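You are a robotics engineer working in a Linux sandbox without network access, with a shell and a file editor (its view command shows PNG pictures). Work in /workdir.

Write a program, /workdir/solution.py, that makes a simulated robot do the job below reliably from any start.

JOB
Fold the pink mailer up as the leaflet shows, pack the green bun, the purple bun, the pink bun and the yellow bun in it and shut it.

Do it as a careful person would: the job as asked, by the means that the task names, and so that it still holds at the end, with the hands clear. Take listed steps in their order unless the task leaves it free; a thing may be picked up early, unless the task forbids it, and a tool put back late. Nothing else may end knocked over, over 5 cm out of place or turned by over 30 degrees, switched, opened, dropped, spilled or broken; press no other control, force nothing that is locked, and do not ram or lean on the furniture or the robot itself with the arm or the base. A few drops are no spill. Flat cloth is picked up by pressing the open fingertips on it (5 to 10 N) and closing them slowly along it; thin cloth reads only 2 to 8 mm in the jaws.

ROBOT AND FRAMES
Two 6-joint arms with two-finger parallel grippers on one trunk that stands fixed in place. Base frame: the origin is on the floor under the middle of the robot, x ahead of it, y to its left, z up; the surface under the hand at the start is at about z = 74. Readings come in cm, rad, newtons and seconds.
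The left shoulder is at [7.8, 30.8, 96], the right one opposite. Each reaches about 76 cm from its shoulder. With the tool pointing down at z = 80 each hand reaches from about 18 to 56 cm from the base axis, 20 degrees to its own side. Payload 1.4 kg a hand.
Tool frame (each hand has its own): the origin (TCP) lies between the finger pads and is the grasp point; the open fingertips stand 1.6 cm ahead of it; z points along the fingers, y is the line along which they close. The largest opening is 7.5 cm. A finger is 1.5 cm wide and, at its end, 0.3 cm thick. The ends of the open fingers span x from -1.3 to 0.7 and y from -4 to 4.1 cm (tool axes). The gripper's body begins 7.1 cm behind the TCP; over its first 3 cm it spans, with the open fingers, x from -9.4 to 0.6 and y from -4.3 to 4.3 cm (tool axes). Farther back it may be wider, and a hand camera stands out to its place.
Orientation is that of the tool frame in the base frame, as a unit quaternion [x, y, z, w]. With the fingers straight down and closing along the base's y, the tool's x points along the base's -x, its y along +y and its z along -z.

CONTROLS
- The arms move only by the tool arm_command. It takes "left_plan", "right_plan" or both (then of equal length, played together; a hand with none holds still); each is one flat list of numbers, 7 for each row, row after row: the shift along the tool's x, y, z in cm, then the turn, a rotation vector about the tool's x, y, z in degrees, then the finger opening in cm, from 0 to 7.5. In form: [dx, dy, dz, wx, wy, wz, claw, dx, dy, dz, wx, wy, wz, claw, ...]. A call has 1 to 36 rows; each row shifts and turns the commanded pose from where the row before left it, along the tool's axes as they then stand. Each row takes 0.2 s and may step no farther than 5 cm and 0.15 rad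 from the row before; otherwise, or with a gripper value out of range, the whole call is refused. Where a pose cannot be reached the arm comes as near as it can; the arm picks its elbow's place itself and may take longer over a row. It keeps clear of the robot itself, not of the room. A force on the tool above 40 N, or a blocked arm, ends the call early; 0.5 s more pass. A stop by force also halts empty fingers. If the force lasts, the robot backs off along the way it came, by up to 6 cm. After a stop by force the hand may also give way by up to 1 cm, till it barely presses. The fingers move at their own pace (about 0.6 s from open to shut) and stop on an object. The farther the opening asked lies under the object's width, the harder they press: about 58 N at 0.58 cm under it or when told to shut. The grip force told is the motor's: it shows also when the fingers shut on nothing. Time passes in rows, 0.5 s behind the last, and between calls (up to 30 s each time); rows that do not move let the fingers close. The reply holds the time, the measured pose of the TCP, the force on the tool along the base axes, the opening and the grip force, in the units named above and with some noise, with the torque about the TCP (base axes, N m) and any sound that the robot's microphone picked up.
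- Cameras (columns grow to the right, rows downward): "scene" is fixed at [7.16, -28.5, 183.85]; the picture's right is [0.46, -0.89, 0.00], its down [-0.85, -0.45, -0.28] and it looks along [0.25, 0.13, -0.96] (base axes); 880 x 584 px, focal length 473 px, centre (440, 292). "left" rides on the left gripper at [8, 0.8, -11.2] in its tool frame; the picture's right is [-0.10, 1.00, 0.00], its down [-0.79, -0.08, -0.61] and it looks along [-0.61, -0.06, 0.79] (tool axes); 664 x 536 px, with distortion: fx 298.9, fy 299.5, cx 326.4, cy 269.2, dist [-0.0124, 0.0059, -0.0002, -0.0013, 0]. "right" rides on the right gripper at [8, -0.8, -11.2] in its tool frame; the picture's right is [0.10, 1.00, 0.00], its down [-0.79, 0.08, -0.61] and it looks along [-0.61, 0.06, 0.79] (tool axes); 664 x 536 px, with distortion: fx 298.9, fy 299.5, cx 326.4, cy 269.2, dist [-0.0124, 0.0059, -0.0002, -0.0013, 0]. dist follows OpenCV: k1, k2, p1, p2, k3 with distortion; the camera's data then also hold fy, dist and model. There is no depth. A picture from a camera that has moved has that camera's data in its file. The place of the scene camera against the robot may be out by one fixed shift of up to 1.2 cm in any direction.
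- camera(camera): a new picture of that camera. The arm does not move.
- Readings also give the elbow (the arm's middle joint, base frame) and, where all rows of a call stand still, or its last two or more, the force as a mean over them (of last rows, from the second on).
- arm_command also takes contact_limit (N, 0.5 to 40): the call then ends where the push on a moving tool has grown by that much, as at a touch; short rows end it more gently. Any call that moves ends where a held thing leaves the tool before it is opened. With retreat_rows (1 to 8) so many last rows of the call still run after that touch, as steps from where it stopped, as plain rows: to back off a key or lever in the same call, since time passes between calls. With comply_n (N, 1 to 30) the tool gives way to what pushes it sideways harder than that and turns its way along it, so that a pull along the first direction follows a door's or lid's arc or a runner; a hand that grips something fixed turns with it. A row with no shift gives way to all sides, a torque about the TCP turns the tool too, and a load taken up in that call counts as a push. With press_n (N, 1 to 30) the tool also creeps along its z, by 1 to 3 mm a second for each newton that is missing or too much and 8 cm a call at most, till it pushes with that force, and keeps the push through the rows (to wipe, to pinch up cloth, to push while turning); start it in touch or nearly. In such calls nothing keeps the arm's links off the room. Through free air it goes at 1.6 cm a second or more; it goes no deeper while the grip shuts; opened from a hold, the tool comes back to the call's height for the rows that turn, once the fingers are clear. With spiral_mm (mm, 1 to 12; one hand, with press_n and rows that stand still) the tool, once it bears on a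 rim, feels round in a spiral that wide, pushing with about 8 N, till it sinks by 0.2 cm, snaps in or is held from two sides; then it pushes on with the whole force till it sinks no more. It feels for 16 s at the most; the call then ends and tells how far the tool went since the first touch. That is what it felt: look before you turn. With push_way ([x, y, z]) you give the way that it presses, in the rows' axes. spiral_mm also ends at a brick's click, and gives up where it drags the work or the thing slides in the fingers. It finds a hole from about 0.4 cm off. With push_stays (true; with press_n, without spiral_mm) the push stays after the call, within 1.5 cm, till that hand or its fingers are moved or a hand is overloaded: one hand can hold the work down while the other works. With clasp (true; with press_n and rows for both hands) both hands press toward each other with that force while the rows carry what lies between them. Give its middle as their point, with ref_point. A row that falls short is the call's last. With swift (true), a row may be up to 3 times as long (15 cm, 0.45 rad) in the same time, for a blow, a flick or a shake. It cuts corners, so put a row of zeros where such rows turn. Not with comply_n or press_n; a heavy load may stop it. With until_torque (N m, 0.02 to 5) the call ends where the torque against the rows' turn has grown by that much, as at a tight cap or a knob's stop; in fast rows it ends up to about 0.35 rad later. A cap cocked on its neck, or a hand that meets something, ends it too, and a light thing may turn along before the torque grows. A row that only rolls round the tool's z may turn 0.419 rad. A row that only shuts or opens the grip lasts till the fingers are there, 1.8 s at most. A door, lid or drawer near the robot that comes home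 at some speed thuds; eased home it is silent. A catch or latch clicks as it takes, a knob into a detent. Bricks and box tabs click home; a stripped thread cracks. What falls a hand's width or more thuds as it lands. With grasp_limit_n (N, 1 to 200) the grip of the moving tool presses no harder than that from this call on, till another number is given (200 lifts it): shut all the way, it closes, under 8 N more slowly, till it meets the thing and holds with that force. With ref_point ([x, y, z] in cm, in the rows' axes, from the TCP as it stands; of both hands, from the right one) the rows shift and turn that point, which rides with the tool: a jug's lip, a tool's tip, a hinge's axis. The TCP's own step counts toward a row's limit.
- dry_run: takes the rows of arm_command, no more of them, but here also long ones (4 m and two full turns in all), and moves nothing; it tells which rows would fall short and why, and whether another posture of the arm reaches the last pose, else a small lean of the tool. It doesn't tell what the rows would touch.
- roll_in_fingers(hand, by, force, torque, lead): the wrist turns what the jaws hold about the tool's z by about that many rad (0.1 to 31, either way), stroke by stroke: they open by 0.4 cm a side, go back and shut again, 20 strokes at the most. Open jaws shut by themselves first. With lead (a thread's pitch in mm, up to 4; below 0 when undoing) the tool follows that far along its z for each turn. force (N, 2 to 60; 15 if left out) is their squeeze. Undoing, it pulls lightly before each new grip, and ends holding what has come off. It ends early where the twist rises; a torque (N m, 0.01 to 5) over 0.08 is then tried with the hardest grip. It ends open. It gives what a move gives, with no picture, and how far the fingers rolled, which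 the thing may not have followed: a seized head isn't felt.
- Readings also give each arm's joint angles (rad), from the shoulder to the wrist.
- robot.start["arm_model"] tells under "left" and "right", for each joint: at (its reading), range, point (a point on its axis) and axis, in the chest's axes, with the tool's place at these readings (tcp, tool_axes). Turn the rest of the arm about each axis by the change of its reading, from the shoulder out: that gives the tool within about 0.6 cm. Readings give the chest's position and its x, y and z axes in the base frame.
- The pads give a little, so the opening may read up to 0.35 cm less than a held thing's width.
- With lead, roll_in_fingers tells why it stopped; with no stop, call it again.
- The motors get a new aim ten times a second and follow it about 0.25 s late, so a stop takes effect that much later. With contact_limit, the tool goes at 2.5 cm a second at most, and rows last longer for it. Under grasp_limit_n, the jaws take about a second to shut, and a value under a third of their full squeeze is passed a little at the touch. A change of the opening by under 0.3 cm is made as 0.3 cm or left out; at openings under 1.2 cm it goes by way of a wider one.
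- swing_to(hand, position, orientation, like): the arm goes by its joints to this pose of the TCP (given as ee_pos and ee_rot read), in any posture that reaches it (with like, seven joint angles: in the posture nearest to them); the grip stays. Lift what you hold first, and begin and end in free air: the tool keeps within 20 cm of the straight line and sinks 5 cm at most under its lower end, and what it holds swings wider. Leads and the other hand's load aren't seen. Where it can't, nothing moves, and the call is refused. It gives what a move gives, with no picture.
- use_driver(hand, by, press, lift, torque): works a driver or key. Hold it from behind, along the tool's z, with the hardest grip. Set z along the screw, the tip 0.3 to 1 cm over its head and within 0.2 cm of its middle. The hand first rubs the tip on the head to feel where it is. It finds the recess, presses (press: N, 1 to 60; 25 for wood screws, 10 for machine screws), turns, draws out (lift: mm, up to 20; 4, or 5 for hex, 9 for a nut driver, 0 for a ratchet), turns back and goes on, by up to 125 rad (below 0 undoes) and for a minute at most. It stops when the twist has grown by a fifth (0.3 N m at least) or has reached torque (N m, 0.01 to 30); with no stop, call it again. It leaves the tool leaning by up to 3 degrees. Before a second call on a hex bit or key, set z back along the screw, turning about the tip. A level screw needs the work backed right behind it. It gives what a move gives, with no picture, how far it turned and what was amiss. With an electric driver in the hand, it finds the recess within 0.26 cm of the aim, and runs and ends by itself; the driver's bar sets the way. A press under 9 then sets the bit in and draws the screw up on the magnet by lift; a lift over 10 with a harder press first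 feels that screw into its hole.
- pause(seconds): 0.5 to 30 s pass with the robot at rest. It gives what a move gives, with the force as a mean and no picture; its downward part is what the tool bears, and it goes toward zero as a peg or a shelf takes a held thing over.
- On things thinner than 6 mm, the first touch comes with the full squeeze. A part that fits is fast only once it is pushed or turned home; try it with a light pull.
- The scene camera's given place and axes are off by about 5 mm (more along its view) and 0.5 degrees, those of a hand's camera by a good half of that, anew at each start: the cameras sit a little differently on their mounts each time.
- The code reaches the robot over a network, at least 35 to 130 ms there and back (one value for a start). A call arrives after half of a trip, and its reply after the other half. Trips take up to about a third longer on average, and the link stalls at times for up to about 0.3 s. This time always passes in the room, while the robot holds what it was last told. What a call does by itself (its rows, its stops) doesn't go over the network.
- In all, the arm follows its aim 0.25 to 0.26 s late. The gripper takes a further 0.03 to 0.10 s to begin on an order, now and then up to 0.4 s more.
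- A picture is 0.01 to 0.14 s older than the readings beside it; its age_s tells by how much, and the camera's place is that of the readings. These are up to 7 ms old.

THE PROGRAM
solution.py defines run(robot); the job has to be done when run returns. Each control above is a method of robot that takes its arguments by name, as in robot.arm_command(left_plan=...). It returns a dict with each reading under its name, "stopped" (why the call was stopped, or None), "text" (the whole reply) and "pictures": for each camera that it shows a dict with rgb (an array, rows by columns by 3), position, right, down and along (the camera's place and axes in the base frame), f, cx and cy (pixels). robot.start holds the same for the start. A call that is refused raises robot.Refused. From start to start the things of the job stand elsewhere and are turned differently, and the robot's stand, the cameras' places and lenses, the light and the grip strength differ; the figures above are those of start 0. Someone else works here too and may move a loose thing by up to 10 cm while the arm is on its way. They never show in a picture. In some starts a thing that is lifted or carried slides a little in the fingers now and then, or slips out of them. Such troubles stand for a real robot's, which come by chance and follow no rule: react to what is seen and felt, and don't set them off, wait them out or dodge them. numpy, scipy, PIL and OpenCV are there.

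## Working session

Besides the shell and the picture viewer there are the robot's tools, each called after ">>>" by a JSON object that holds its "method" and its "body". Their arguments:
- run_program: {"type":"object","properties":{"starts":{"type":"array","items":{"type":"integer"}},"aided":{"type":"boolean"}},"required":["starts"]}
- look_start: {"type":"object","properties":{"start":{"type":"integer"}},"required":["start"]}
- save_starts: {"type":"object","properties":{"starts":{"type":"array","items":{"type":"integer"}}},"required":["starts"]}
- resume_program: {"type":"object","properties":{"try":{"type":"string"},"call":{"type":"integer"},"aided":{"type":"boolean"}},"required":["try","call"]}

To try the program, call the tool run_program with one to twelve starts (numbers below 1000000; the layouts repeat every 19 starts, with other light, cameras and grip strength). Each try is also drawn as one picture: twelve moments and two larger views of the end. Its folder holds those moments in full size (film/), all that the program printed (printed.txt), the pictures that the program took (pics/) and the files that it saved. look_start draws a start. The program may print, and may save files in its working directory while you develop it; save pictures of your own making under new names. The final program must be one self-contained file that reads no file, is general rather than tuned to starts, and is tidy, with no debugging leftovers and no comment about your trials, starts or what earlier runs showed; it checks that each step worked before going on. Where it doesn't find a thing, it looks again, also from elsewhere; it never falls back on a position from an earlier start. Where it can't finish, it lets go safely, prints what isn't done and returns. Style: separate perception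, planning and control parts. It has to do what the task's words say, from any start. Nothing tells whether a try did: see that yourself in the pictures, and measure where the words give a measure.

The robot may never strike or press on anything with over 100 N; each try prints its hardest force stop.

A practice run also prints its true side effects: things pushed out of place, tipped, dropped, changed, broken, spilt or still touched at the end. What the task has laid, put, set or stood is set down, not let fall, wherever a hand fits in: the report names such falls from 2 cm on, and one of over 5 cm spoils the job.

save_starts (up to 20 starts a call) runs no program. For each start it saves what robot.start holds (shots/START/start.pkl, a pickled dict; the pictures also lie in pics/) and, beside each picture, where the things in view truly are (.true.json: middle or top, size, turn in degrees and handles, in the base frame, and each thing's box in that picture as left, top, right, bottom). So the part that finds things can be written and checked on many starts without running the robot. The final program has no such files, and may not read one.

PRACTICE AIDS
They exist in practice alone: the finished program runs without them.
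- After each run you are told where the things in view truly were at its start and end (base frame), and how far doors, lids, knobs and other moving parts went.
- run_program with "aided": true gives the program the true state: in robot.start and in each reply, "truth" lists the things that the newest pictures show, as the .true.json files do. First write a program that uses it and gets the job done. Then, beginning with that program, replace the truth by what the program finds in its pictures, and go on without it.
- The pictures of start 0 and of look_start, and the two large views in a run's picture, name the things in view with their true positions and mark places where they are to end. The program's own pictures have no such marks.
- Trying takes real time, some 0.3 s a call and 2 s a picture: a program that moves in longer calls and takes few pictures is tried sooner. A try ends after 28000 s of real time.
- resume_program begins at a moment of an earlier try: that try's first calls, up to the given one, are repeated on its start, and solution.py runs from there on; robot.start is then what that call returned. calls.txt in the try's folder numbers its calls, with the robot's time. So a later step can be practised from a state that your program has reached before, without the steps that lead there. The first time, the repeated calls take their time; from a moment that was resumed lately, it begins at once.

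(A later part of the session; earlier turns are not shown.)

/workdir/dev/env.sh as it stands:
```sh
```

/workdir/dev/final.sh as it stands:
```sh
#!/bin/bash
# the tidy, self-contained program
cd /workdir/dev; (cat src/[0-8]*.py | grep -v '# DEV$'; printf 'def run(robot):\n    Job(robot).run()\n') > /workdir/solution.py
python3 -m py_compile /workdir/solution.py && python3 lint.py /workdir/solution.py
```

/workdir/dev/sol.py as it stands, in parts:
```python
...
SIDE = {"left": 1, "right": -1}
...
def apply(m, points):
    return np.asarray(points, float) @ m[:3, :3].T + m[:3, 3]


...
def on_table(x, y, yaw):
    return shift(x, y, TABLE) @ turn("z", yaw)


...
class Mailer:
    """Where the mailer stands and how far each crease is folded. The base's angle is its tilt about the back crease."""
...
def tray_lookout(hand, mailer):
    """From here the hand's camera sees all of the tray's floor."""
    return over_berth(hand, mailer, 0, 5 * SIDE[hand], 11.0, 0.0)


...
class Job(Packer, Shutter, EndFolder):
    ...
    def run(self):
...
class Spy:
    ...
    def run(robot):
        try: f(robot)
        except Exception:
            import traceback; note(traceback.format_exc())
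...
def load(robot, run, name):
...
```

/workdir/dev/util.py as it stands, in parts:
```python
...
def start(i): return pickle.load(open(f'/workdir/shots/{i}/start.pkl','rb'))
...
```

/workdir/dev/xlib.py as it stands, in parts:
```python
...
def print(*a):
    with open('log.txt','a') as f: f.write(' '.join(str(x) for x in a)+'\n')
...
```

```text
truly, at the start (base frame, cm): pink mailer middle [38.9, -10.8, 74.1], turned -105.0 degrees; green bun middle [54.7, 17.6, 76.0], turned -72.0 degrees; pink mailer inside top [39.2, -10.9, 74.3], turned -105.0 degrees; purple bun middle [66.8, 16.0, 76.0], turned 28.0 degrees; pink bun middle [56.4, -37.9, 76.0], turned -170.0 degrees; yellow bun middle [45.4, -38.2, 76.0], turned -177.0 degrees; pink mailer right outer wall middle [34.8, -26.3, 74.1], turned to -0.0 degrees (shut 90.0, open 0.0); pink mailer right wall top middle [34.0, -29.6, 74.1], turned to -0.0 degrees (shut 90.0, open 0.0); pink mailer right back ear middle [43.0, -27.1, 74.1], turned to 0.0 degrees (shut 90.0, open 0.0); pink mailer right inner wall middle [33.1, -32.9, 74.1], turned to -0.0 degrees (shut 90.0, open 0.0); pink mailer right front ear middle [27.3, -23.0, 74.1], turned to -0.0 degrees (shut 90.0, open 0.0); pink mailer right lid wing middle [51.2, -28.4, 74.1], turned to 0.0 degrees (shut 90.0, open 0.0); pink mailer back wall middle [46.9, -12.9, 74.1], turned to -0.0 degrees (shut 90.0, open 0.0); pink mailer front wall middle [30.8, -8.7, 74.1], turned to 0.0 degrees (shut 90.0, open 0.0); pink mailer lid middle [54.8, -14.9, 74.1], turned to -0.0 degrees (shut 90.0, open 0.0); pink mailer tuck flap middle [62.3, -16.8, 74.1], turned to -0.0 degrees (shut 90.0, open 0.0)
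truly, at the end (base frame, cm): pink mailer middle [31.9, 10.0, 74.1], turned -88.0 degrees; pink mailer left wall top middle [31.5, 22.6, 80.5], turned to 86.6 degrees (shut 90.0, open 0.0); pink mailer left outer wall middle [31.5, 22.9, 77.3], turned to 89.6 degrees (shut 90.0, open 0.0); pink mailer left lid wing middle [31.6, 21.7, 78.1], turned to 90.4 degrees (shut 90.0, open 0.0); pink mailer left inner wall middle [31.5, 22.2, 77.4], turned to 92.7 degrees (shut 90.0, open 0.0); pink mailer lid middle [31.9, 10.0, 80.4], turned to 89.6 degrees (shut 90.0, open 0.0); pink mailer tuck flap middle [27.0, 9.9, 77.5], turned to 90.0 degrees (shut 90.0, open 0.0); pink mailer front wall middle [26.7, 9.9, 77.3], turned to 89.1 degrees (shut 90.0, open 0.0); pink mailer back wall middle [37.0, 10.2, 77.3], turned to 91.2 degrees (shut 90.0, open 0.0); pink mailer right wall top middle [32.3, -2.5, 80.4], turned to 92.3 degrees (shut 90.0, open 0.0); pink mailer right outer wall middle [32.3, -2.8, 77.3], turned to 89.6 degrees (shut 90.0, open 0.0); pink mailer right inner wall middle [32.3, -2.1, 77.4], turned to 87.1 degrees (shut 90.0, open 0.0); pink mailer right lid wing middle [32.4, -1.7, 78.1], turned to 89.0 degrees (shut 90.0, open 0.0)
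truly, parts that move: pink mailer right outer wall turns from 90 (shut) to 0 (open) degrees: -0 at the start, -0 to 90.4 on the way, 89.6 at the end; pink mailer right wall top turns from 90 (shut) to 0 (open) degrees: -0 at the start, -0 to 93.6 on the way, 92.3 at the end; pink mailer right back ear turns from 90 (shut) to 0 (open) degrees: 0 at the start, 0 to 155.9 on the way, 89.4 at the end; pink mailer right inner wall turns from 90 (shut) to 0 (open) degrees: -0 at the start, -0 to 112.2 on the way, 87.1 at the end; pink mailer right front ear turns from 90 (shut) to 0 (open) degrees: -0 at the start, -11.8 to 153.1 on the way, 89.4 at the end; pink mailer right lid wing turns from 90 (shut) to 0 (open) degrees: 0 at the start, -0.7 to 151.4 on the way, 89 at the end; pink mailer back wall turns from 90 (shut) to 0 (open) degrees: -0 at the start, -0 to 139.1 on the way, 91.2 at the end; pink mailer front wall turns from 90 (shut) to 0 (open) degrees: 0 at the start, 0 to 139.1 on the way, 89.1 at the end
the mailer is folded, packed and shut

start 110: the program ran to its end; ended at 962 s after 575 calls; force stops 0; side effects: none; picture: runs/088_start110/film.png
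truly, at the start (base frame, cm): pink mailer middle [28.3, -6.1, 74.1], turned -77.0 degrees; green bun middle [27.4, 32.7, 76.0], turned -146.0 degrees; pink mailer inside top [28.7, -6.0, 74.3], turned -77.0 degrees; purple bun middle [50.2, 18.0, 76.0], turned 141.0 degrees; pink bun middle [18.9, -44.8, 76.0], turned -56.0 degrees; yellow bun middle [52.3, -30.0, 76.0], turned -165.0 degrees; pink mailer right wall top middle [32.6, -25.1, 74.1], turned to -0.0 degrees (shut 90.0, open 0.0); pink mailer right outer wall middle [31.8, -21.7, 74.1], turned to -0.0 degrees (shut 90.0, open 0.0); pink mailer right inner wall middle [33.3, -28.4, 74.1], turned to -0.0 degrees (shut 90.0, open 0.0); pink mailer right front ear middle [23.6, -22.3, 74.1], turned to -0.0 degrees (shut 90.0, open 0.0); pink mailer right back ear middle [39.5, -18.7, 74.1], turned to 0.0 degrees (shut 90.0, open 0.0); pink mailer right lid wing middle [47.4, -16.2, 74.1], turned to 0.0 degrees (shut 90.0, open 0.0); pink mailer front wall middle [20.3, -7.9, 74.1], turned to 0.0 degrees (shut 90.0, open 0.0); pink mailer back wall middle [36.5, -4.3, 74.1], turned to -0.0 degrees (shut 90.0, open 0.0); pink mailer lid middle [44.4, -2.5, 74.1], turned to -0.0 degrees (shut 90.0, open 0.0); pink mailer left inner wall middle [23.4, 16.3, 74.1], turned to -0.0 degrees (shut 90.0, open 0.0)
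truly, at the end (base frame, cm): pink mailer left wall top middle [29.4, 25.1, 80.5], turned to 83.5 degrees (shut 90.0, open 0.0); pink mailer left outer wall middle [29.4, 25.5, 77.3], turned to 89.6 degrees (shut 90.0, open 0.0); pink mailer left front ear middle [26.5, 24.9, 77.2], turned to 89.4 degrees (shut 90.0, open 0.0); pink mailer left lid wing middle [29.6, 24.3, 77.9], turned to 90.4 degrees (shut 90.0, open 0.0); pink mailer left inner wall middle [29.4, 24.8, 77.5], turned to 95.8 degrees (shut 90.0, open 0.0); pink mailer lid middle [30.4, 12.6, 80.2], turned to 91.4 degrees (shut 90.0, open 0.0); pink mailer front wall middle [25.2, 12.3, 77.3], turned to 89.2 degrees (shut 90.0, open 0.0); pink mailer tuck flap middle [25.5, 12.3, 77.2], turned to 88.2 degrees (shut 90.0, open 0.0); pink mailer back wall middle [35.4, 13.0, 77.3], turned to 91.2 degrees (shut 90.0, open 0.0); pink mailer right wall top middle [31.3, 0.2, 80.5], turned to 88.6 degrees (shut 90.0, open 0.0)
truly, parts that move: pink mailer right wall top turns from 90 (shut) to 0 (open) degrees: -0 at the start, -0 to 97.4 on the way, 88.6 at the end; pink mailer right outer wall turns from 90 (shut) to 0 (open) degrees: -0 at the start, -0 to 90.4 on the way, 89.6 at the end; pink mailer right inner wall turns from 90 (shut) to 0 (open) degrees: -0 at the start, -0 to 110.2 on the way, 90.7 at the end; pink mailer right front ear turns from 90 (shut) to 0 (open) degrees: -0 at the start, -6.7 to 153.2 on the way, 89.4 at the end; pink mailer right back ear turns from 90 (shut) to 0 (open) degrees: 0 at the start, -10.7 to 154.1 on the way, 89.5 at the end; pink mailer right lid wing turns from 90 (shut) to 0 (open) degrees: 0 at the start, -5.7 to 148.6 on the way, 89.1 at the end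; pink mailer front wall turns from 90 (shut) to 0 (open) degrees: 0 at the start, 0 to 139.3 on the way, 89.2 at the end; pink mailer back wall turns from 90 (shut) to 0 (open) degrees: -0 at the start, -0 to 138.2 on the way, 91.2 at the end
could not clear the table: the yellow bun is not as it was seen
the mailer is folded, packed and shut

start 111: the program ran to its end; ended at 931 s after 558 calls; force stops 0; side effects: none; picture: runs/088_start111/film.png
truly, at the start (base frame, cm): pink mailer middle [36.0, 8.3, 74.1], turned -73.0 degrees; green bun middle [36.2, 39.8, 76.0], turned 33.0 degrees; pink mailer inside top [36.4, 8.5, 74.3], turned -73.0 degrees; purple bun middle [52.9, 37.8, 76.0], turned -112.0 degrees; pink bun middle [51.1, -30.8, 76.0], turned 21.0 degrees; yellow bun middle [29.3, -25.6, 76.0], turned -26.0 degrees; pink mailer right front ear middle [32.4, -8.1, 74.1], turned to -0.0 degrees (shut 90.0, open 0.0); pink mailer front wall middle [28.1, 6.0, 74.1], turned to 0.0 degrees (shut 90.0, open 0.0); pink mailer right outer wall middle [40.6, -7.0, 74.1], turned to -0.0 degrees (shut 90.0, open 0.0); pink mailer right wall top middle [41.6, -10.3, 74.1], turned to -0.0 degrees (shut 90.0, open 0.0); pink mailer left front ear middle [24.0, 20.2, 74.1], turned to -0.0 degrees (shut 90.0, open 0.0); pink mailer left outer wall middle [31.5, 23.7, 74.1], turned to -0.0 degrees (shut 90.0, open 0.0); pink mailer right inner wall middle [42.5, -13.6, 74.1], turned to -0.0 degrees (shut 90.0, open 0.0); pink mailer left wall top middle [30.5, 27.0, 74.1], turned to -0.0 degrees (shut 90.0, open 0.0); pink mailer left back ear middle [39.6, 24.8, 74.1], turned to 0.0 degrees (shut 90.0, open 0.0); pink mailer left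 inner wall middle [29.5, 30.3, 74.1], turned to -0.0 degrees (shut 90.0, open 0.0)
truly, at the end (base frame, cm): pink mailer left wall top middle [28.1, 25.8, 80.4], turned to 92.9 degrees (shut 90.0, open 0.0); pink mailer left outer wall middle [28.1, 26.1, 77.3], turned to 89.6 degrees (shut 90.0, open 0.0); pink mailer left lid wing middle [28.4, 25.0, 77.9], turned to 89.9 degrees (shut 90.0, open 0.0); pink mailer left inner wall middle [28.2, 25.4, 77.4], turned to 86.4 degrees (shut 90.0, open 0.0); pink mailer left front ear middle [25.2, 25.4, 77.2], turned to 89.4 degrees (shut 90.0, open 0.0); pink mailer lid middle [29.9, 13.4, 80.2], turned to 91.4 degrees (shut 90.0, open 0.0); pink mailer back wall middle [34.9, 14.1, 77.3], turned to 91.2 degrees (shut 90.0, open 0.0); pink mailer front wall middle [24.8, 12.7, 77.3], turned to 89.2 degrees (shut 90.0, open 0.0); pink mailer tuck flap middle [25.1, 12.7, 77.2], turned to 88.2 degrees (shut 90.0, open 0.0); pink mailer right wall top middle [31.7, 1.0, 80.5], turned to 84.8 degrees (shut 90.0, open 0.0)
truly, parts that move: pink mailer right front ear turns from 90 (shut) to 0 (open) degrees: -0 at the start, -6.2 to 153.2 on the way, 89.4 at the end; pink mailer front wall turns from 90 (shut) to 0 (open) degrees: 0 at the start, 0 to 138.9 on the way, 89.2 at the end; pink mailer right outer wall turns from 90 (shut) to 0 (open) degrees: -0 at the start, -0 to 90.4 on the way, 89.6 at the end; pink mailer right wall top turns from 90 (shut) to 0 (open) degrees: -0 at the start, -0 to 98.7 on the way, 84.8 at the end; pink mailer left front ear turns from 90 (shut) to 0 (open) degrees: -0 at the start, -11.2 to 152.6 on the way, 89.4 at the end; pink mailer left outer wall turns from 90 (shut)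 to 0 (open) degrees: -0 at the start, -0 to 90.3 on the way, 89.6 at the end; pink mailer right inner wall turns from 90 (shut) to 0 (open) degrees: -0 at the start, -0 to 110.3 on the way, 94.5 at the end; pink mailer left wall top turns from 90 (shut) to 0 (open) degrees: -0 at the start, -0 to 94.1 on the way, 92.9 at the end
the mailer is folded, packed and shut
```

```bash
cd /workdir/runs; ls 088_start100 088_start100/film; ls 088_start100/pics | tail -20; head -5 088_start100/calls.txt; grep -n "left the tool\|passed its limit" 088_start1*/calls.txt | cut -c1-250 | head; cat /workdir/dev/mont.py
```

```text
088_start100:
calls.txt
film
film.png
pics
printed.txt
solution.py

088_start100/film:
00_0s.png
01_29s.png
02_64s.png
03_146s.png
04_225s.png
05_318s.png
06_418s.png
07_477s.png
08_544s.png
09_717s.png
10_792s.png
11_878s.png
524_left.json
524_left.png
525_scene.json
525_scene.png
534_left.json
534_left.png
535_scene.json
535_scene.png
541_left.json
541_left.png
542_right.json
542_right.png
543_scene.json
543_scene.png
578_left.json
578_left.png
579_right.json
579_right.png
580_scene.json
580_scene.png
1 0.1 s camera
2 0.2 s camera
3 0.3 s camera
4 1.5 s arm_command
5 2.9 s arm_command
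import sys, cv2, numpy as np
# usage: mont.py out cols scale files...
out,cols,sc=sys.argv[1],int(sys.argv[2]),float(sys.argv[3]); fs=sys.argv[4:]
ims=[]
for f in fs:
    crop=None
    if ':' in f: f,c=f.split(':'); crop=list(map(int,c.split(',')))
    im=cv2.imread(f)
    if crop: im=im[crop[1]:crop[3],crop[0]:crop[2]]
    im=cv2.resize(im,None,fx=sc,fy=sc,interpolation=cv2.INTER_AREA if sc<1 else cv2.INTER_CUBIC)
    im=(255*(im/255.)**0.75).astype(np.uint8)
    cv2.putText(im,f.split('/')[-1][:-4],(3,14),0,0.5,(0,255,255),1); ims.append(im)
h=max(i.shape[0] for i in ims); w=max(i.shape[1] for i in ims)
W=np.zeros((h*((len(ims)+cols-1)//cols),w*cols,3),np.uint8)
for k,i in enumerate(ims): W[(k//cols)*h:(k//cols)*h+i.shape[0],(k%cols)*w:(k%cols)*w+i.shape[1]]=i
cv2.imwrite('/workdir/pics/'+out+'.png',W)
```

View /workdir/runs/088_start104/film.png

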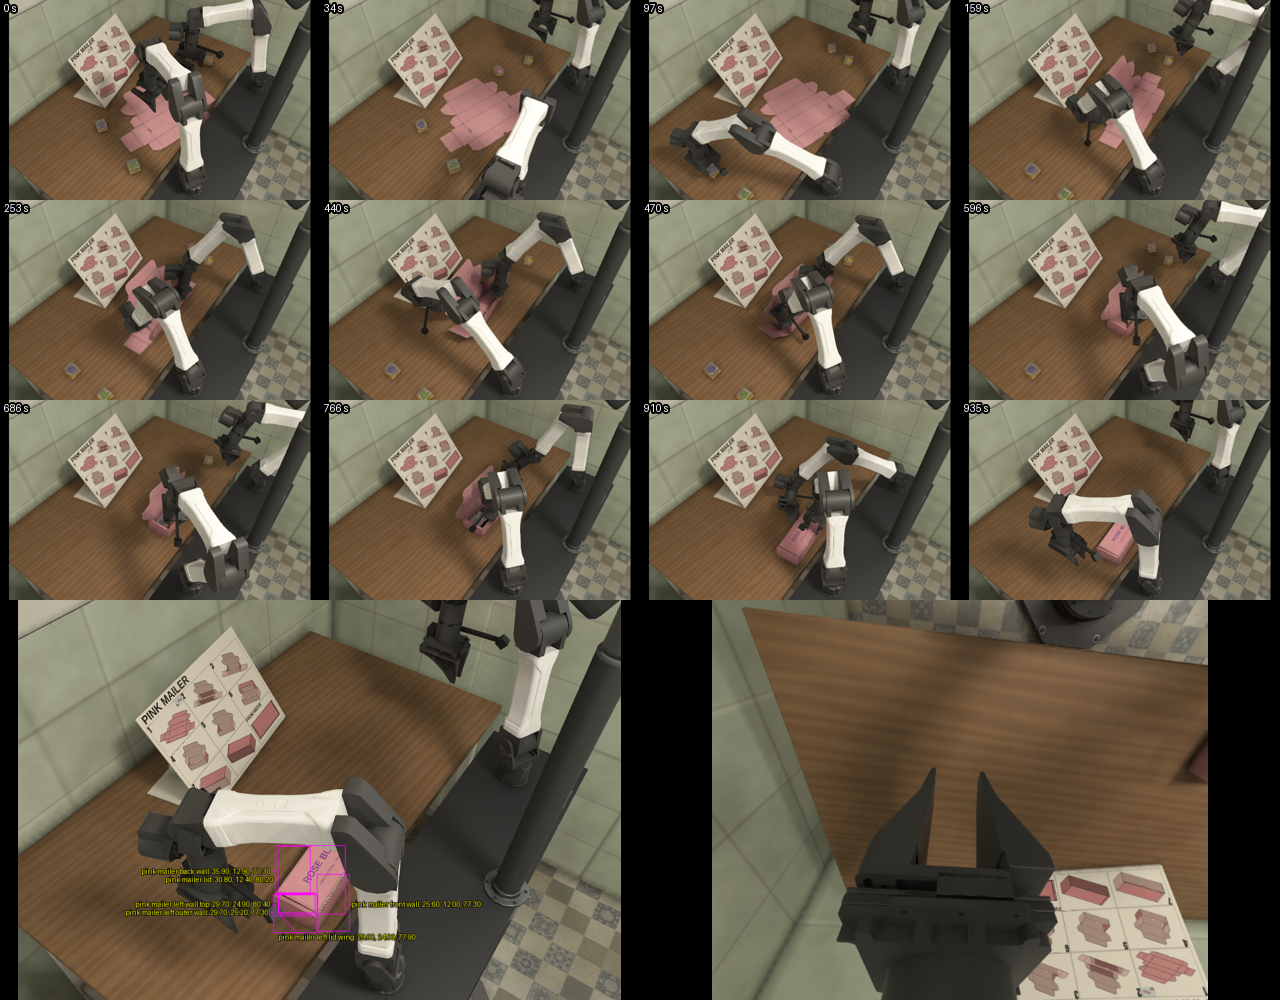

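```bash
cd /workdir/dev; . ./env.sh; cat > trays.py <<'EOF'
import sys,glob,json,numpy as np,subprocess
from sol import *
ref=tray_lookout('right',Mailer(on_table(0,0,0)))
out=[]
for d in sorted(glob.glob('/workdir/runs/%s_start*'%sys.argv[1])):
    c=[]
    for f in sorted(glob.glob(d+'/pics/*_left.json')+glob.glob(d+'/pics/*_right.json')):
        j=json.load(open(f)); h='left' if 'left' in f.split('/')[-1] else 'right'
        p=tray_lookout(h,Mailer(on_table(0,0,0))); al=p[:3,:3]@(-0.61,-0.06*SIDE[h],0.79); z=apply(p,(8,0.8*SIDE[h],-11.2))[2]
        if abs(j['position'][2]-z)<2.2 and abs(j['along'][2]-al[2])<0.08 and np.dot(j['along'],al)>0.93 and abs(j['right'][2]-(p[:3,:3]@(-0.1*SIDE[h],1,0))[2])<0.12 and int(f.split('/')[-1][:3])>250: c.append(f[:-4]+'png')
    print(d.split('/')[-1],[x.split('/')[-1][:-4] for x in c]); out.append(c[-1]+':130,20,560,400')
subprocess.run(['python3','mont.py','m','4','0.8']+out)
EOF
python3 trays.py 088
```

```text
088_start100 ['391_left', '399_left', '411_left', '420_left', '442_right', '463_right']
088_start101 ['424_left', '434_left', '446_left', '454_left', '473_right', '493_right']
088_start102 ['392_left', '400_left', '412_left', '421_left', '445_right', '458_right', '466_right']
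088_start103 ['415_left', '423_left', '436_left', '444_left', '457_right', '466_right', '489_right']
088_start104 ['404_left', '427_left', '458_right', '475_right', '496_right']
088_start105 ['407_left', '417_left', '440_left', '463_right', '487_right']
088_start106 ['395_left', '403_left', '434_left', '442_left', '463_right', '484_right']
088_start107 ['402_left', '424_left', '445_right', '457_right', '466_right']
088_start108 ['420_left', '441_left', '453_right', '463_right', '484_right']
088_start109 ['426_left', '434_left', '446_left', '454_left', '467_right', '476_right', '496_right']
088_start110 ['433_left', '441_left', '453_left', '462_left', '474_right', '483_right', '495_right', '504_right']
088_start111 ['415_left', '423_left', '436_left', '445_left', '467_right', '489_right']
```

View /workdir/pics/m.png

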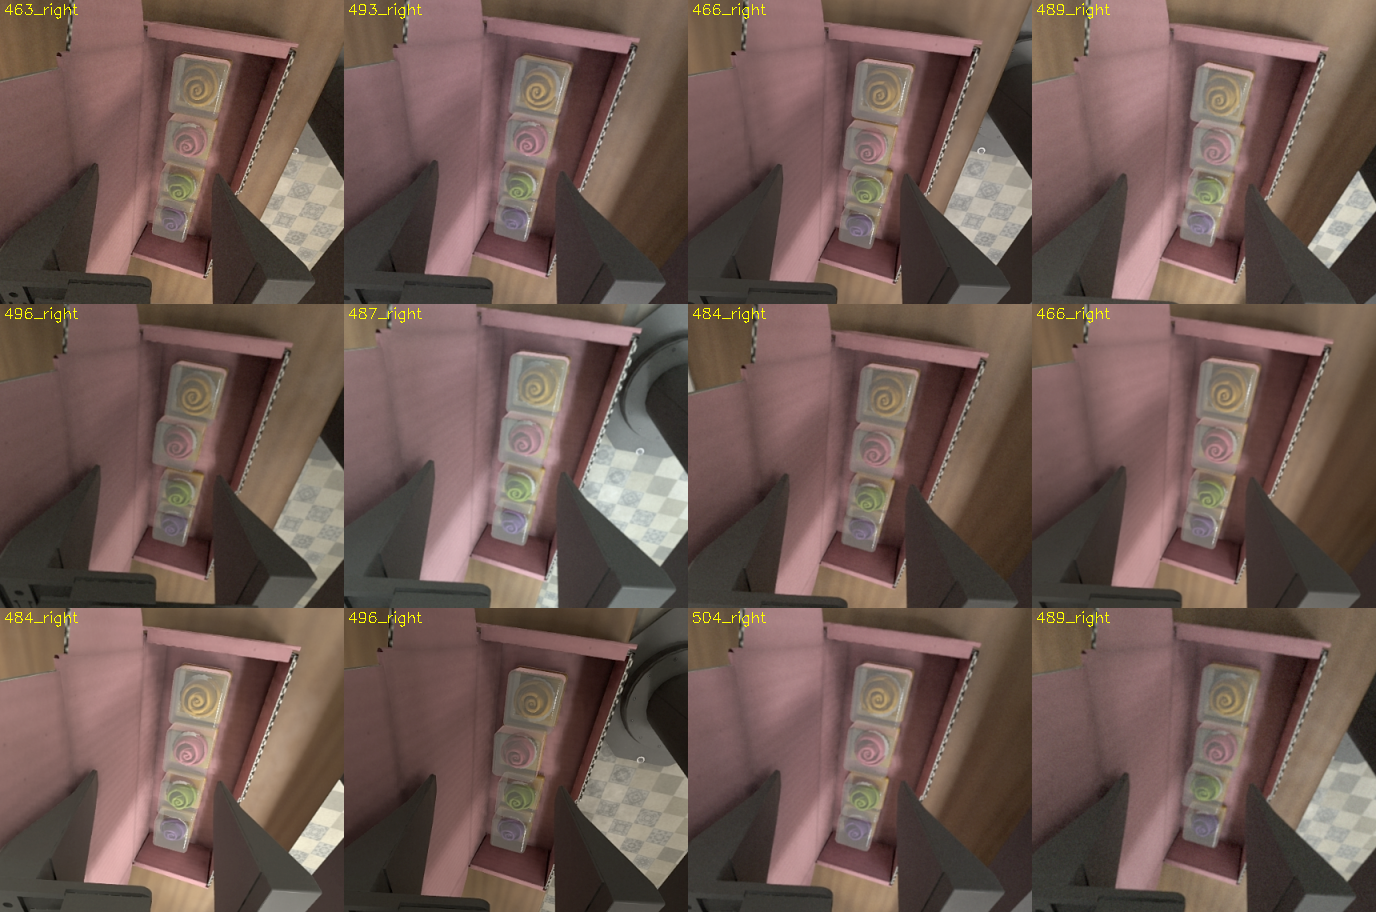

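```bash
cd /workdir/runs; sed -n 75,135p 088_start103/calls.txt | tr '\n' ';' | sed 's/arm_command/A/g; s/camera/C/g'; echo; ls 088_start103/pics | grep png | awk -F_ '$1>70 && $1<175' | tr '\n' ' '; ls 088_start103/film; ls 088_start104/pics | grep png | awk -F_ '$1>425 && $1<480' | tr '\n' ' '
```

```text
75 91.1 s C;76 91.2 s C;77 100.1 s A;78 102.5 s A;79 102.5 s C;80 102.7 s C;81 102.8 s C;82 110.4 s A;83 112.6 s A;84 114.0 s A;85 114.7 s A;86 116.2 s A;87 117.6 s A;88 118.9 s A;89 120.3 s A;90 121.7 s A;91 122.6 s A;92 125.0 s A;93 125.1 s C;94 125.2 s C;95 125.3 s C;96 129.6 s A;97 130.9 s A;98 131.7 s A;99 133.9 s A;100 133.9 s C;101 135.5 s A;102 139.7 s A;103 140.9 s A;104 140.9 s C;105 143.0 s A;106 144.8 s A;107 146.4 s A;108 147.3 s A;109 149.7 s A;110 151.7 s A;111 155.6 s A;112 161.2 s pause;113 163.1 s A;114 166.0 s A;115 167.4 s A;116 172.0 s A;117 172.0 s C;118 173.7 s A;119 174.4 s A;120 176.0 s A;121 177.8 s A;122 179.8 s A;123 181.2 s A;124 183.8 s A;125 187.8 s A;126 196.3 s pause;127 199.9 s A;128 203.4 s A;129 205.3 s A;130 210.3 s A;131 210.4 s C;132 210.5 s C;133 212.4 s A;134 213.2 s A;135 214.8 s A;
089_scene.png 090_left.png 094_left.png 095_right.png 096_scene.png 111_left.png 112_right.png 113_scene.png 119_right.png 123_right.png 140_left.png 157_right.png 158_scene.png 00_0s.png
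01_33s.png
02_74s.png
03_150s.png
04_237s.png
05_352s.png
06_460s.png
07_512s.png
08_580s.png
09_763s.png
10_838s.png
11_921s.png
427_left.png 430_right.png 432_scene.png 433_left.png 436_left.png 437_right.png 438_scene.png 440_right.png 442_right.png 444_right.png 449_right.png 458_right.png 461_scene.png 462_right.png 463_left.png 466_left.png 467_right.png 468_scene.png 475_right.png 478_right.png 
```

```bash
cd /workdir/runs; sed -n 50,76p 088_start103/calls.txt | tr '\n' ';' | sed 's/arm_command/A/g; s/camera/C/g'; echo; cd /workdir/dev; . ./env.sh; cd ../runs/088_start103/pics; python3 ../../../dev/mont.py m 3 0.6 089_scene.png 090_left.png 096_scene.png 111_left.png 112_right.png 113_scene.png
```

```text
50 59.4 s A;51 59.4 s C;52 60.6 s A;53 60.6 s C;54 61.9 s A;55 62.7 s A;56 63.4 s A;57 64.2 s A;58 64.2 s C;59 68.5 s A;60 70.1 s A;61 72.3 s A;62 73.2 s A;63 74.0 s A;64 75.0 s A;65 76.5 s A;66 78.1 s A;67 81.1 s A;68 82.0 s A;69 84.2 s A;70 85.5 s A;71 86.3 s A;72 87.8 s A;73 88.7 s A;74 91.0 s A;75 91.1 s C;76 91.2 s C;
```

View /workdir/pics/m.png

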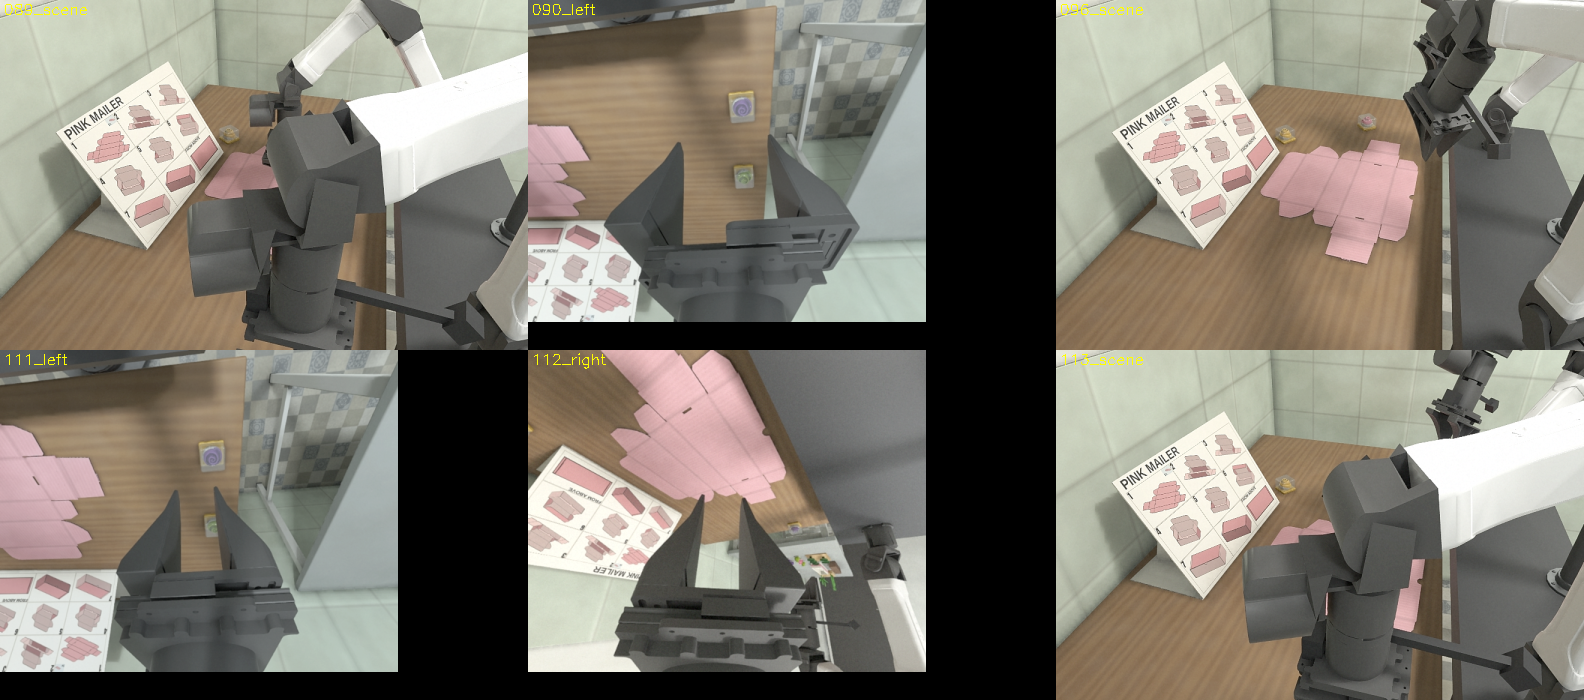

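```bash
cd /workdir/runs; grep -h " hold \| drawn " 087_start*/log.txt 083_start*/log.txt | cut -d'|' -f1 | cut -c1-110 | head -70; cat > /workdir/dev/x_peek.py <<'EOF'
def run(robot):
    print(robot.start['text'])
EOF
cd /workdir/dev; cp x_peek.py /workdir/solution.py
```

```text
t102 #87 hold 0.06 l p 7.8 6.9 1.9 e -0.15 -0.05 0.66 r -0.2 0.3 0.1 F 1 0 11 
t153 #121 hold 0.16 r p 8.0 -7.1 2.0 e 0.10 -0.07 0.66 r 0.1 0.0 0.1 F 2 1 11 
t109 #87 hold -0.06 l p 8.0 7.0 1.9 e -0.04 -0.03 0.62 r -0.0 0.3 -0.1 F -3 2 10 
t88 #69 hold 0.00 l p 7.8 6.8 1.9 e -0.19 -0.18 0.59 r 0.1 0.4 -0.3 F -4 1 14 
t136 #104 hold 0.11 l p 8.0 7.0 2.0 e 0.11 -0.04 0.68 r -0.3 0.0 -0.3 F 0 0 10 
t112 #84 hold 0.04 r p 2.8 0.1 1.9 e -0.20 0.07 0.65 r 0.3 0.4 0.1 F 1 -0 18 
t113 #85 drawn r p 3.6 -0.5 2.0 e 0.64 -0.53 0.61 r -1.0 -1.1 -0.8 F 7 -6 21 
t114 #86 drawn r p 4.0 -0.6 2.1 e 0.97 -0.65 0.48 r -1.0 -2.1 -0.6 F 5 -5 15 
t115 #87 drawn r p 4.2 -0.7 2.1 e 1.16 -0.67 0.47 r -1.2 -2.5 -0.6 F 5 -7 24 
t116 #88 drawn r p 4.2 -0.7 2.1 e 1.18 -0.69 0.48 r -1.4 -2.1 -0.4 F 4 -6 17 
t117 #89 drawn r p 4.1 -0.8 2.2 e 1.09 -0.77 0.49 r -1.4 -2.5 -0.4 F 4 -6 18 
t128 #97 hold 0.01 l p 8.1 6.9 2.0 e 0.09 -0.06 0.62 r -0.2 0.1 -0.3 F -3 0 15 
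t158 #116 hold 0.06 l p 7.8 6.8 1.9 e -0.06 -0.23 0.61 r -0.1 -0.0 -0.2 F 2 -0 15 
t104 #86 hold 0.01 r p 7.8 -7.1 1.8 e -0.10 -0.05 0.60 r 0.1 0.3 -0.0 F 0 -1 19 
t138 #103 hold 0.07 r p 7.7 -6.9 1.9 e -0.20 0.05 0.65 r -0.1 0.4 -0.1 F -0 -1 13 
t100 #86 hold 0.05 r p 7.8 -7.0 1.9 e -0.06 0.00 0.61 r 0.1 0.3 -0.1 F -1 0 12 
t154 #118 hold 0.07 r p 7.8 -7.0 1.9 e -0.09 -0.02 0.64 r -0.0 0.3 0.3 F -0 -0 15 
t124 #101 hold -0.02 r p 7.9 -7.1 1.9 e -0.15 -0.12 0.59 r -0.0 0.5 0.4 F -5 -2 13 
t102 #86 hold 0.08 r p 2.9 0.0 2.0 e -0.11 0.02 0.68 r 0.3 0.2 0.2 F 1 -0 14 
t103 #87 drawn r p 3.4 -0.6 2.1 e 0.43 -0.58 0.57 r -1.1 -0.5 -0.3 F 3 -5 13 
t104 #88 drawn r p 3.6 -0.7 2.1 e 0.65 -0.69 0.50 r -1.3 -1.3 -0.5 F 3 -6 13 
t105 #89 drawn r p 3.7 -0.7 2.2 e 0.65 -0.66 0.53 r -1.2 -1.4 -0.4 F 4 -5 14 
t106 #90 drawn r p 3.6 -0.7 2.3 e 0.58 -0.67 0.51 r -1.3 -1.0 -0.4 F 4 -3 13 
t107 #91 drawn r p 3.5 -0.8 2.3 e 0.47 -0.75 0.47 r -1.3 -0.9 -0.4 F 2 -4 7 
t118 #99 hold -0.07 l p 8.0 7.0 1.9 e -0.05 -0.03 0.65 r -0.2 0.3 -0.3 F -4 0 12 
t114 #87 hold 0.02 l p 7.8 7.0 1.9 e -0.11 0.00 0.66 r -0.2 -0.1 0.2 F 2 -0 12 
t123 #99 hold 0.06 r p 7.9 -6.9 1.9 e -0.01 0.10 0.67 r 0.1 0.2 0.3 F 0 -1 13 
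t153 #116 hold 0.09 r p 7.9 -6.9 2.0 e 0.05 0.10 0.68 r 0.1 0.1 0.0 F 3 1 12 
t177 #130 hold 0.03 r p 8.0 -6.8 1.9 e 0.13 0.22 0.68 r 0.3 0.0 0.4 F 1 1 16 
t193 #145 hold 0.05 r p 7.8 -7.1 1.9 e -0.07 -0.06 0.66 r 0.3 0.5 0.1 F 1 -1 16 
t114 #88 hold -0.04 r p 8.1 -7.1 1.9 e 0.10 -0.05 0.63 r 0.1 0.4 0.1 F -4 -1 11 
t112 #83 hold 0.06 l p 7.9 6.9 1.9 e 0.02 -0.09 0.69 r -0.1 0.1 -0.4 F 3 1 11 
t94 #68 hold 0.02 r p 8.1 -6.9 2.0 e 0.05 0.11 0.65 r 0.2 0.5 0.2 F -1 -1 12 
t104 #83 hold -0.04 l p 7.9 6.7 1.8 e -0.04 -0.27 0.64 r -0.2 -0.1 0.3 F -1 0 15 
t92 #72 hold 0.05 r p 7.8 -7.0 1.9 e -0.12 -0.02 0.65 r -0.0 0.1 0.4 F 0 -0 11 
t90 #69 hold 0.02 r p 2.8 0.1 1.9 e -0.18 0.06 0.66 r 0.2 0.5 0.4 F 0 0 17 
t92 #70 drawn r p 2.9 -1.6 2.2 e -0.10 -1.58 0.73 r -3.7 0.4 1.1 F 2 -8 18 
t93 #71 drawn r p 2.7 -1.6 2.2 e -0.25 -1.63 0.53 r -3.8 0.4 1.1 F 0 -6 14 
t94 #72 drawn r p 2.7 -1.4 2.3 e -0.34 -1.45 0.53 r -3.2 0.9 0.8 F 1 -5 16 
t96 #73 drawn r p 2.7 -1.4 2.4 e -0.32 -1.39 0.50 r -3.0 0.8 0.9 F 0 -5 10 
t97 #74 drawn r p 2.7 -1.3 2.4 e -0.27 -1.32 0.51 r -2.6 0.9 0.9 F 0 -5 11 
t108 #82 hold -0.08 l p 8.0 6.9 1.8 e 0.08 -0.06 0.66 r -0.2 0.1 -0.1 F 1 0 12 
t132 #93 hold -0.02 l p 7.8 7.0 1.9 e -0.19 0.01 0.65 r -0.4 0.2 -0.3 F -3 1 16 
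t136 #107 hold 0.02 r p 2.8 0.4 1.9 e -0.19 0.39 0.65 r 0.2 0.2 0.1 F 2 2 18 
t138 #108 drawn r p 3.6 -0.7 2.0 e 0.64 -0.70 0.60 r -1.6 -1.5 -0.3 F 5 -7 20 
t139 #109 drawn r p 4.0 -0.7 2.1 e 0.96 -0.71 0.52 r -1.7 -1.6 0.0 F 4 -5 16 
t140 #110 drawn r p 3.9 -0.8 2.1 e 0.91 -0.81 0.47 r -1.2 -2.2 0.0 F 4 -6 17 
t141 #111 drawn r p 3.9 -0.9 2.1 e 0.89 -0.87 0.48 r -1.4 -1.6 0.1 F 4 -5 15 
t143 #112 drawn r p 3.7 -0.8 2.2 e 0.66 -0.78 0.54 r -1.5 -1.6 0.5 F 3 -6 12 
t156 #120 hold -0.00 l p 7.9 7.0 1.8 e 0.05 -0.02 0.65 r -0.2 -0.0 -0.3 F 4 -2 13 
```

>>> {"method": "resume_program", "body": {"try": "088_start103", "call": 72}}

```text
start 103: the program ran to its end; ended at 88 s after 0 calls; force stops 0; side effects: bun mailer is still touched; picture: runs/089_start103/film.png
truly, at the start (base frame, cm): pink mailer middle [36.2, -21.6, 74.1], turned -92.0 degrees; green bun middle [54.6, 14.8, 76.0], turned -12.0 degrees; pink mailer inside top [36.6, -21.6, 74.3], turned -92.0 degrees; purple bun middle [33.5, 20.3, 76.0], turned -31.0 degrees; pink bun middle [41.9, -54.0, 76.0], turned -140.0 degrees; yellow bun middle [65.5, -38.8, 76.0], turned 55.0 degrees; pink mailer left front ear middle [28.7, -6.5, 74.1], turned to -0.0 degrees (shut 90.0, open 0.0); pink mailer left inner wall middle [37.2, 1.3, 74.1], turned to -0.0 degrees (shut 90.0, open 0.0); pink mailer left wall top middle [37.0, -2.1, 74.1], turned to -0.0 degrees (shut 90.0, open 0.0); pink mailer left outer wall middle [36.9, -5.6, 74.1], turned to -0.0 degrees (shut 90.0, open 0.0); pink mailer front wall middle [27.9, -21.2, 74.1], turned to 0.0 degrees (shut 90.0, open 0.0); pink mailer right front ear middle [27.4, -35.9, 74.1], turned to -0.0 degrees (shut 90.0, open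 0.0); pink mailer right outer wall middle [35.5, -37.5, 74.1], turned to -0.0 degrees (shut 90.0, open 0.0); pink mailer right wall top middle [35.3, -41.0, 74.1], turned to -0.0 degrees (shut 90.0, open 0.0); pink mailer left back ear middle [45.0, -7.2, 74.1], turned to 0.0 degrees (shut 90.0, open 0.0); pink mailer back wall middle [44.5, -21.9, 74.1], turned to -0.0 degrees (shut 90.0, open 0.0)
truly, at the end (base frame, cm): pink mailer middle [35.7, -19.7, 74.1], turned -93.0 degrees; pink mailer inside top [36.1, -19.7, 74.3], turned -93.0 degrees; purple bun middle [31.1, 43.9, 76.0], turned 0.0 degrees; yellow bun middle [65.5, -38.8, 76.0], turned 55.0 degrees; pink mailer back wall middle [44.0, -20.1, 74.2], turned to 0.1 degrees (shut 90.0, open 0.0); pink mailer front wall middle [27.5, -19.3, 74.2], turned to 0.1 degrees (shut 90.0, open 0.0); pink mailer lid middle [52.2, -20.5, 74.2], turned to -0.2 degrees (shut 90.0, open 0.0); pink mailer left back ear middle [44.6, -5.3, 74.2], turned to 0.2 degrees (shut 90.0, open 0.0); pink mailer left outer wall middle [36.5, -3.7, 74.2], turned to 0.8 degrees (shut 90.0, open 0.0); pink mailer right back ear middle [43.2, -34.8, 74.2], turned to 0.0 degrees (shut 90.0, open 0.0); pink mailer right outer wall middle [35.0, -35.7, 74.2], turned to 0.1 degrees (shut 90.0, open 0.0); pink mailer left front ear middle [28.3, -4.5, 74.2], turned to 0.2 degrees (shut 90.0, open 0.0); pink mailer right front ear middle [26.9, -34.0, 74.2], turned to 0.0 degrees (shut 90.0, open 0.0); pink mailer left lid wing middle [52.8, -6.5, 74.2], turned to 0.0 degrees (shut 90.0, open 0.0); pink mailer left wall top middle [36.7, -0.2, 74.2], turned to -0.0 degrees (shut 90.0, open 0.0); pink mailer right lid wing middle [51.5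, -34.5, 74.2], turned to -0.0 degrees (shut 90.0, open 0.0)
truly, parts that move: pink mailer left front ear turns from 90 (shut) to 0 (open) degrees: -0 at the start, -0 to 0.2 on the way, 0.2 at the end; pink mailer left inner wall turns from 90 (shut) to 0 (open) degrees: -0 at the start, -0 to -0 on the way, -0 at the end; pink mailer left wall top turns from 90 (shut) to 0 (open) degrees: -0 at the start, -0 to -0 on the way, -0 at the end; pink mailer left outer wall turns from 90 (shut) to 0 (open) degrees: -0 at the start, -0 to 0.8 on the way, 0.8 at the end; pink mailer front wall turns from 90 (shut) to 0 (open) degrees: 0 at the start, 0 to 0.1 on the way, 0.1 at the end; pink mailer right front ear turns from 90 (shut) to 0 (open) degrees: -0 at the start, -0 to -0 on the way, 0 at the end; pink mailer right outer wall turns from 90 (shut) to 0 (open) degrees: -0 at the start, -0 to 0.1 on the way, 0.1 at the end; pink mailer right wall top turns from 90 (shut) to 0 (open) degrees: -0 at the start, -0 to -0 on the way, -0 at the end
t: 87.8
left_ee_pos: [26.22, 41.36, 97.85]
left_ee_rot: [-0.019, 1.0, -0.002, 0.001]
left_ft_force: [-0.1, -0.2, 0.2]
left_wrist_torque: [0.01, 0.0, -0.01]
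left_width: 7.29
left_grasp_force: 0.0
left_joint angles: [-0.44, -0.002, 0.0, 1.833, 1.311, 1.567, -0.401]
left_elbow: [7.8, 30.78, 122.39]
right_ee_pos: [38.72, -18.66, 75.88]
right_ee_rot: [0.02, 0.999, -0.043, 0.02]
right_ft_force: [2.9, -8.0, 21.0]
right_wrist_torque: [0.58, 0.04, -0.09]
right_width: 6.9
right_grasp_force: 0.1
right_joint angles: [0.333, 0.705, 0.0, 1.798, 0.632, 1.667, 0.374]
right_elbow: [24.09, -23.71, 116.1]
right joints allow a turn about the tool's z of: [1.571, -2.618]
chest position: [-0.0, -0.0, 96.0]
chest axes: [[1.0, 0.0, 0.0002], [0.0, 1.0, 0.0001], [-0.0002, -0.0001, 1.0]]
```

>>> {"method": "resume_program", "body": {"try": "088_start103", "call": 73}}

```text
start 103: the program ran to its end; ended at 89 s after 0 calls; force stops 1, the hardest at 40 N; side effects: bun mailer is still touched; picture: runs/090_start103/film.png
truly, at the start (base frame, cm): pink mailer middle [36.2, -21.6, 74.1], turned -92.0 degrees; green bun middle [54.6, 14.8, 76.0], turned -12.0 degrees; pink mailer inside top [36.6, -21.6, 74.3], turned -92.0 degrees; purple bun middle [33.5, 20.3, 76.0], turned -31.0 degrees; pink bun middle [41.9, -54.0, 76.0], turned -140.0 degrees; yellow bun middle [65.5, -38.8, 76.0], turned 55.0 degrees; pink mailer left front ear middle [28.7, -6.5, 74.1], turned to -0.0 degrees (shut 90.0, open 0.0); pink mailer left inner wall middle [37.2, 1.3, 74.1], turned to -0.0 degrees (shut 90.0, open 0.0); pink mailer left wall top middle [37.0, -2.1, 74.1], turned to -0.0 degrees (shut 90.0, open 0.0); pink mailer left outer wall middle [36.9, -5.6, 74.1], turned to -0.0 degrees (shut 90.0, open 0.0); pink mailer front wall middle [27.9, -21.2, 74.1], turned to 0.0 degrees (shut 90.0, open 0.0); pink mailer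 right front ear middle [27.4, -35.9, 74.1], turned to -0.0 degrees (shut 90.0, open 0.0); pink mailer right outer wall middle [35.5, -37.5, 74.1], turned to -0.0 degrees (shut 90.0, open 0.0); pink mailer right wall top middle [35.3, -41.0, 74.1], turned to -0.0 degrees (shut 90.0, open 0.0); pink mailer left back ear middle [45.0, -7.2, 74.1], turned to 0.0 degrees (shut 90.0, open 0.0); pink mailer back wall middle [44.5, -21.9, 74.1], turned to -0.0 degrees (shut 90.0, open 0.0)
truly, at the end (base frame, cm): pink mailer middle [35.7, -19.6, 74.1], turned -93.0 degrees; green bun middle [49.0, 43.8, 76.0], turned 0.0 degrees; pink mailer inside top [36.1, -19.6, 74.3], turned -93.0 degrees; purple bun middle [31.1, 43.9, 76.0], turned 0.0 degrees; yellow bun middle [65.5, -38.8, 76.0], turned 55.0 degrees; pink mailer back wall middle [44.0, -20.0, 74.2], turned to 0.1 degrees (shut 90.0, open 0.0); pink mailer front wall middle [27.4, -19.2, 74.2], turned to 0.1 degrees (shut 90.0, open 0.0); pink mailer lid middle [52.1, -20.4, 74.2], turned to -0.2 degrees (shut 90.0, open 0.0); pink mailer left back ear middle [44.6, -5.3, 74.2], turned to 0.2 degrees (shut 90.0, open 0.0); pink mailer left outer wall middle [36.5, -3.6, 74.2], turned to 0.8 degrees (shut 90.0, open 0.0); pink mailer right back ear middle [43.1, -34.7, 74.2], turned to 0.0 degrees (shut 90.0, open 0.0); pink mailer right outer wall middle [34.9, -35.6, 74.2], turned to 0.1 degrees (shut 90.0, open 0.0); pink mailer left lid wing middle [52.8, -6.4, 74.2], turned to 0.0 degrees (shut 90.0, open 0.0); pink mailer left wall top middle [36.7, -0.1, 74.2], turned to -0.0 degrees (shut 90.0, open 0.0); pink mailer right lid wing middle [51.5, -34.4, 74.2], turned to -0.0 degrees (shut 90.0, open 0.0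); pink mailer tuck flap middle [59.9, -20.8, 74.2], turned to -0.0 degrees (shut 90.0, open 0.0)
truly, parts that move: pink mailer left front ear turns from 90 (shut) to 0 (open) degrees: -0 at the start, -0 to -0 on the way, -0 at the end; pink mailer left inner wall turns from 90 (shut) to 0 (open) degrees: -0 at the start, -0 to -0 on the way, -0 at the end; pink mailer left wall top turns from 90 (shut) to 0 (open) degrees: -0 at the start, -0 to -0 on the way, -0 at the end; pink mailer left outer wall turns from 90 (shut) to 0 (open) degrees: -0 at the start, -0 to 0.8 on the way, 0.8 at the end; pink mailer front wall turns from 90 (shut) to 0 (open) degrees: 0 at the start, 0 to 0.1 on the way, 0.1 at the end; pink mailer right front ear turns from 90 (shut) to 0 (open) degrees: -0 at the start, -0 to -0 on the way, -0 at the end; pink mailer right outer wall turns from 90 (shut) to 0 (open) degrees: -0 at the start, -0 to 0.1 on the way, 0.1 at the end; pink mailer right wall top turns from 90 (shut) to 0 (open) degrees: -0 at the start, -0 to -0 on the way, -0 at the end
t: 88.7
left_ee_pos: [26.24, 41.34, 97.84]
left_ee_rot: [-0.019, 1.0, -0.002, 0.001]
left_ft_force: [-0.5, -0.3, 0.3]
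left_wrist_torque: [0.01, 0.01, -0.02]
left_width: 7.29
left_grasp_force: 0.0
left_joint angles: [-0.44, -0.002, 0.0, 1.833, 1.309, 1.567, -0.401]
left_elbow: [7.8, 30.78, 122.39]
right_ee_pos: [38.8, -18.8, 76.1]
right_ee_rot: [0.019, 0.998, -0.048, 0.021]
right_ft_force: [1.2, -0.7, 6.0]
right_wrist_torque: [0.17, 0.02, -0.04]
right_width: 6.98
right_grasp_force: 0.1
right_joint angles: [0.333, 0.702, 0.0, 1.792, 0.641, 1.676, 0.372]
right_elbow: [23.99, -23.81, 116.2]
right joints allow a turn about the tool's z of: [1.745, -2.443]
chest position: [0.02, 0.01, 96.0]
chest axes: [[1.0, 0.0, 0.0001], [0.0, 1.0, 0.0], [-0.0001, 0.0, 1.0]]
stops so far: 1, the hardest at 40 N
stopped in row 2 (right hand): the force on the tool passed its limit at 40 N (the readings are from after the stop); the commanded pose is now the measured one
```

```bash
cd /workdir/dev; . ./env.sh; ./final.sh; cd ../runs/088_start104/pics; python3 ../../../dev/mont.py m 4 0.55 430_right.png 440_right.png 444_right.png 449_right.png 458_right.png 462_right.png 475_right.png 496_right.png; ls | grep png | awk -F_ '$1>425 && $1<500' | tr '\n' ' '
```

```text
2885 lines
427_left.png 430_right.png 432_scene.png 433_left.png 436_left.png 437_right.png 438_scene.png 440_right.png 442_right.png 444_right.png 449_right.png 458_right.png 461_scene.png 462_right.png 463_left.png 466_left.png 467_right.png 468_scene.png 475_right.png 478_right.png 480_right.png 482_right.png 487_right.png 496_right.png 499_left.png 
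```

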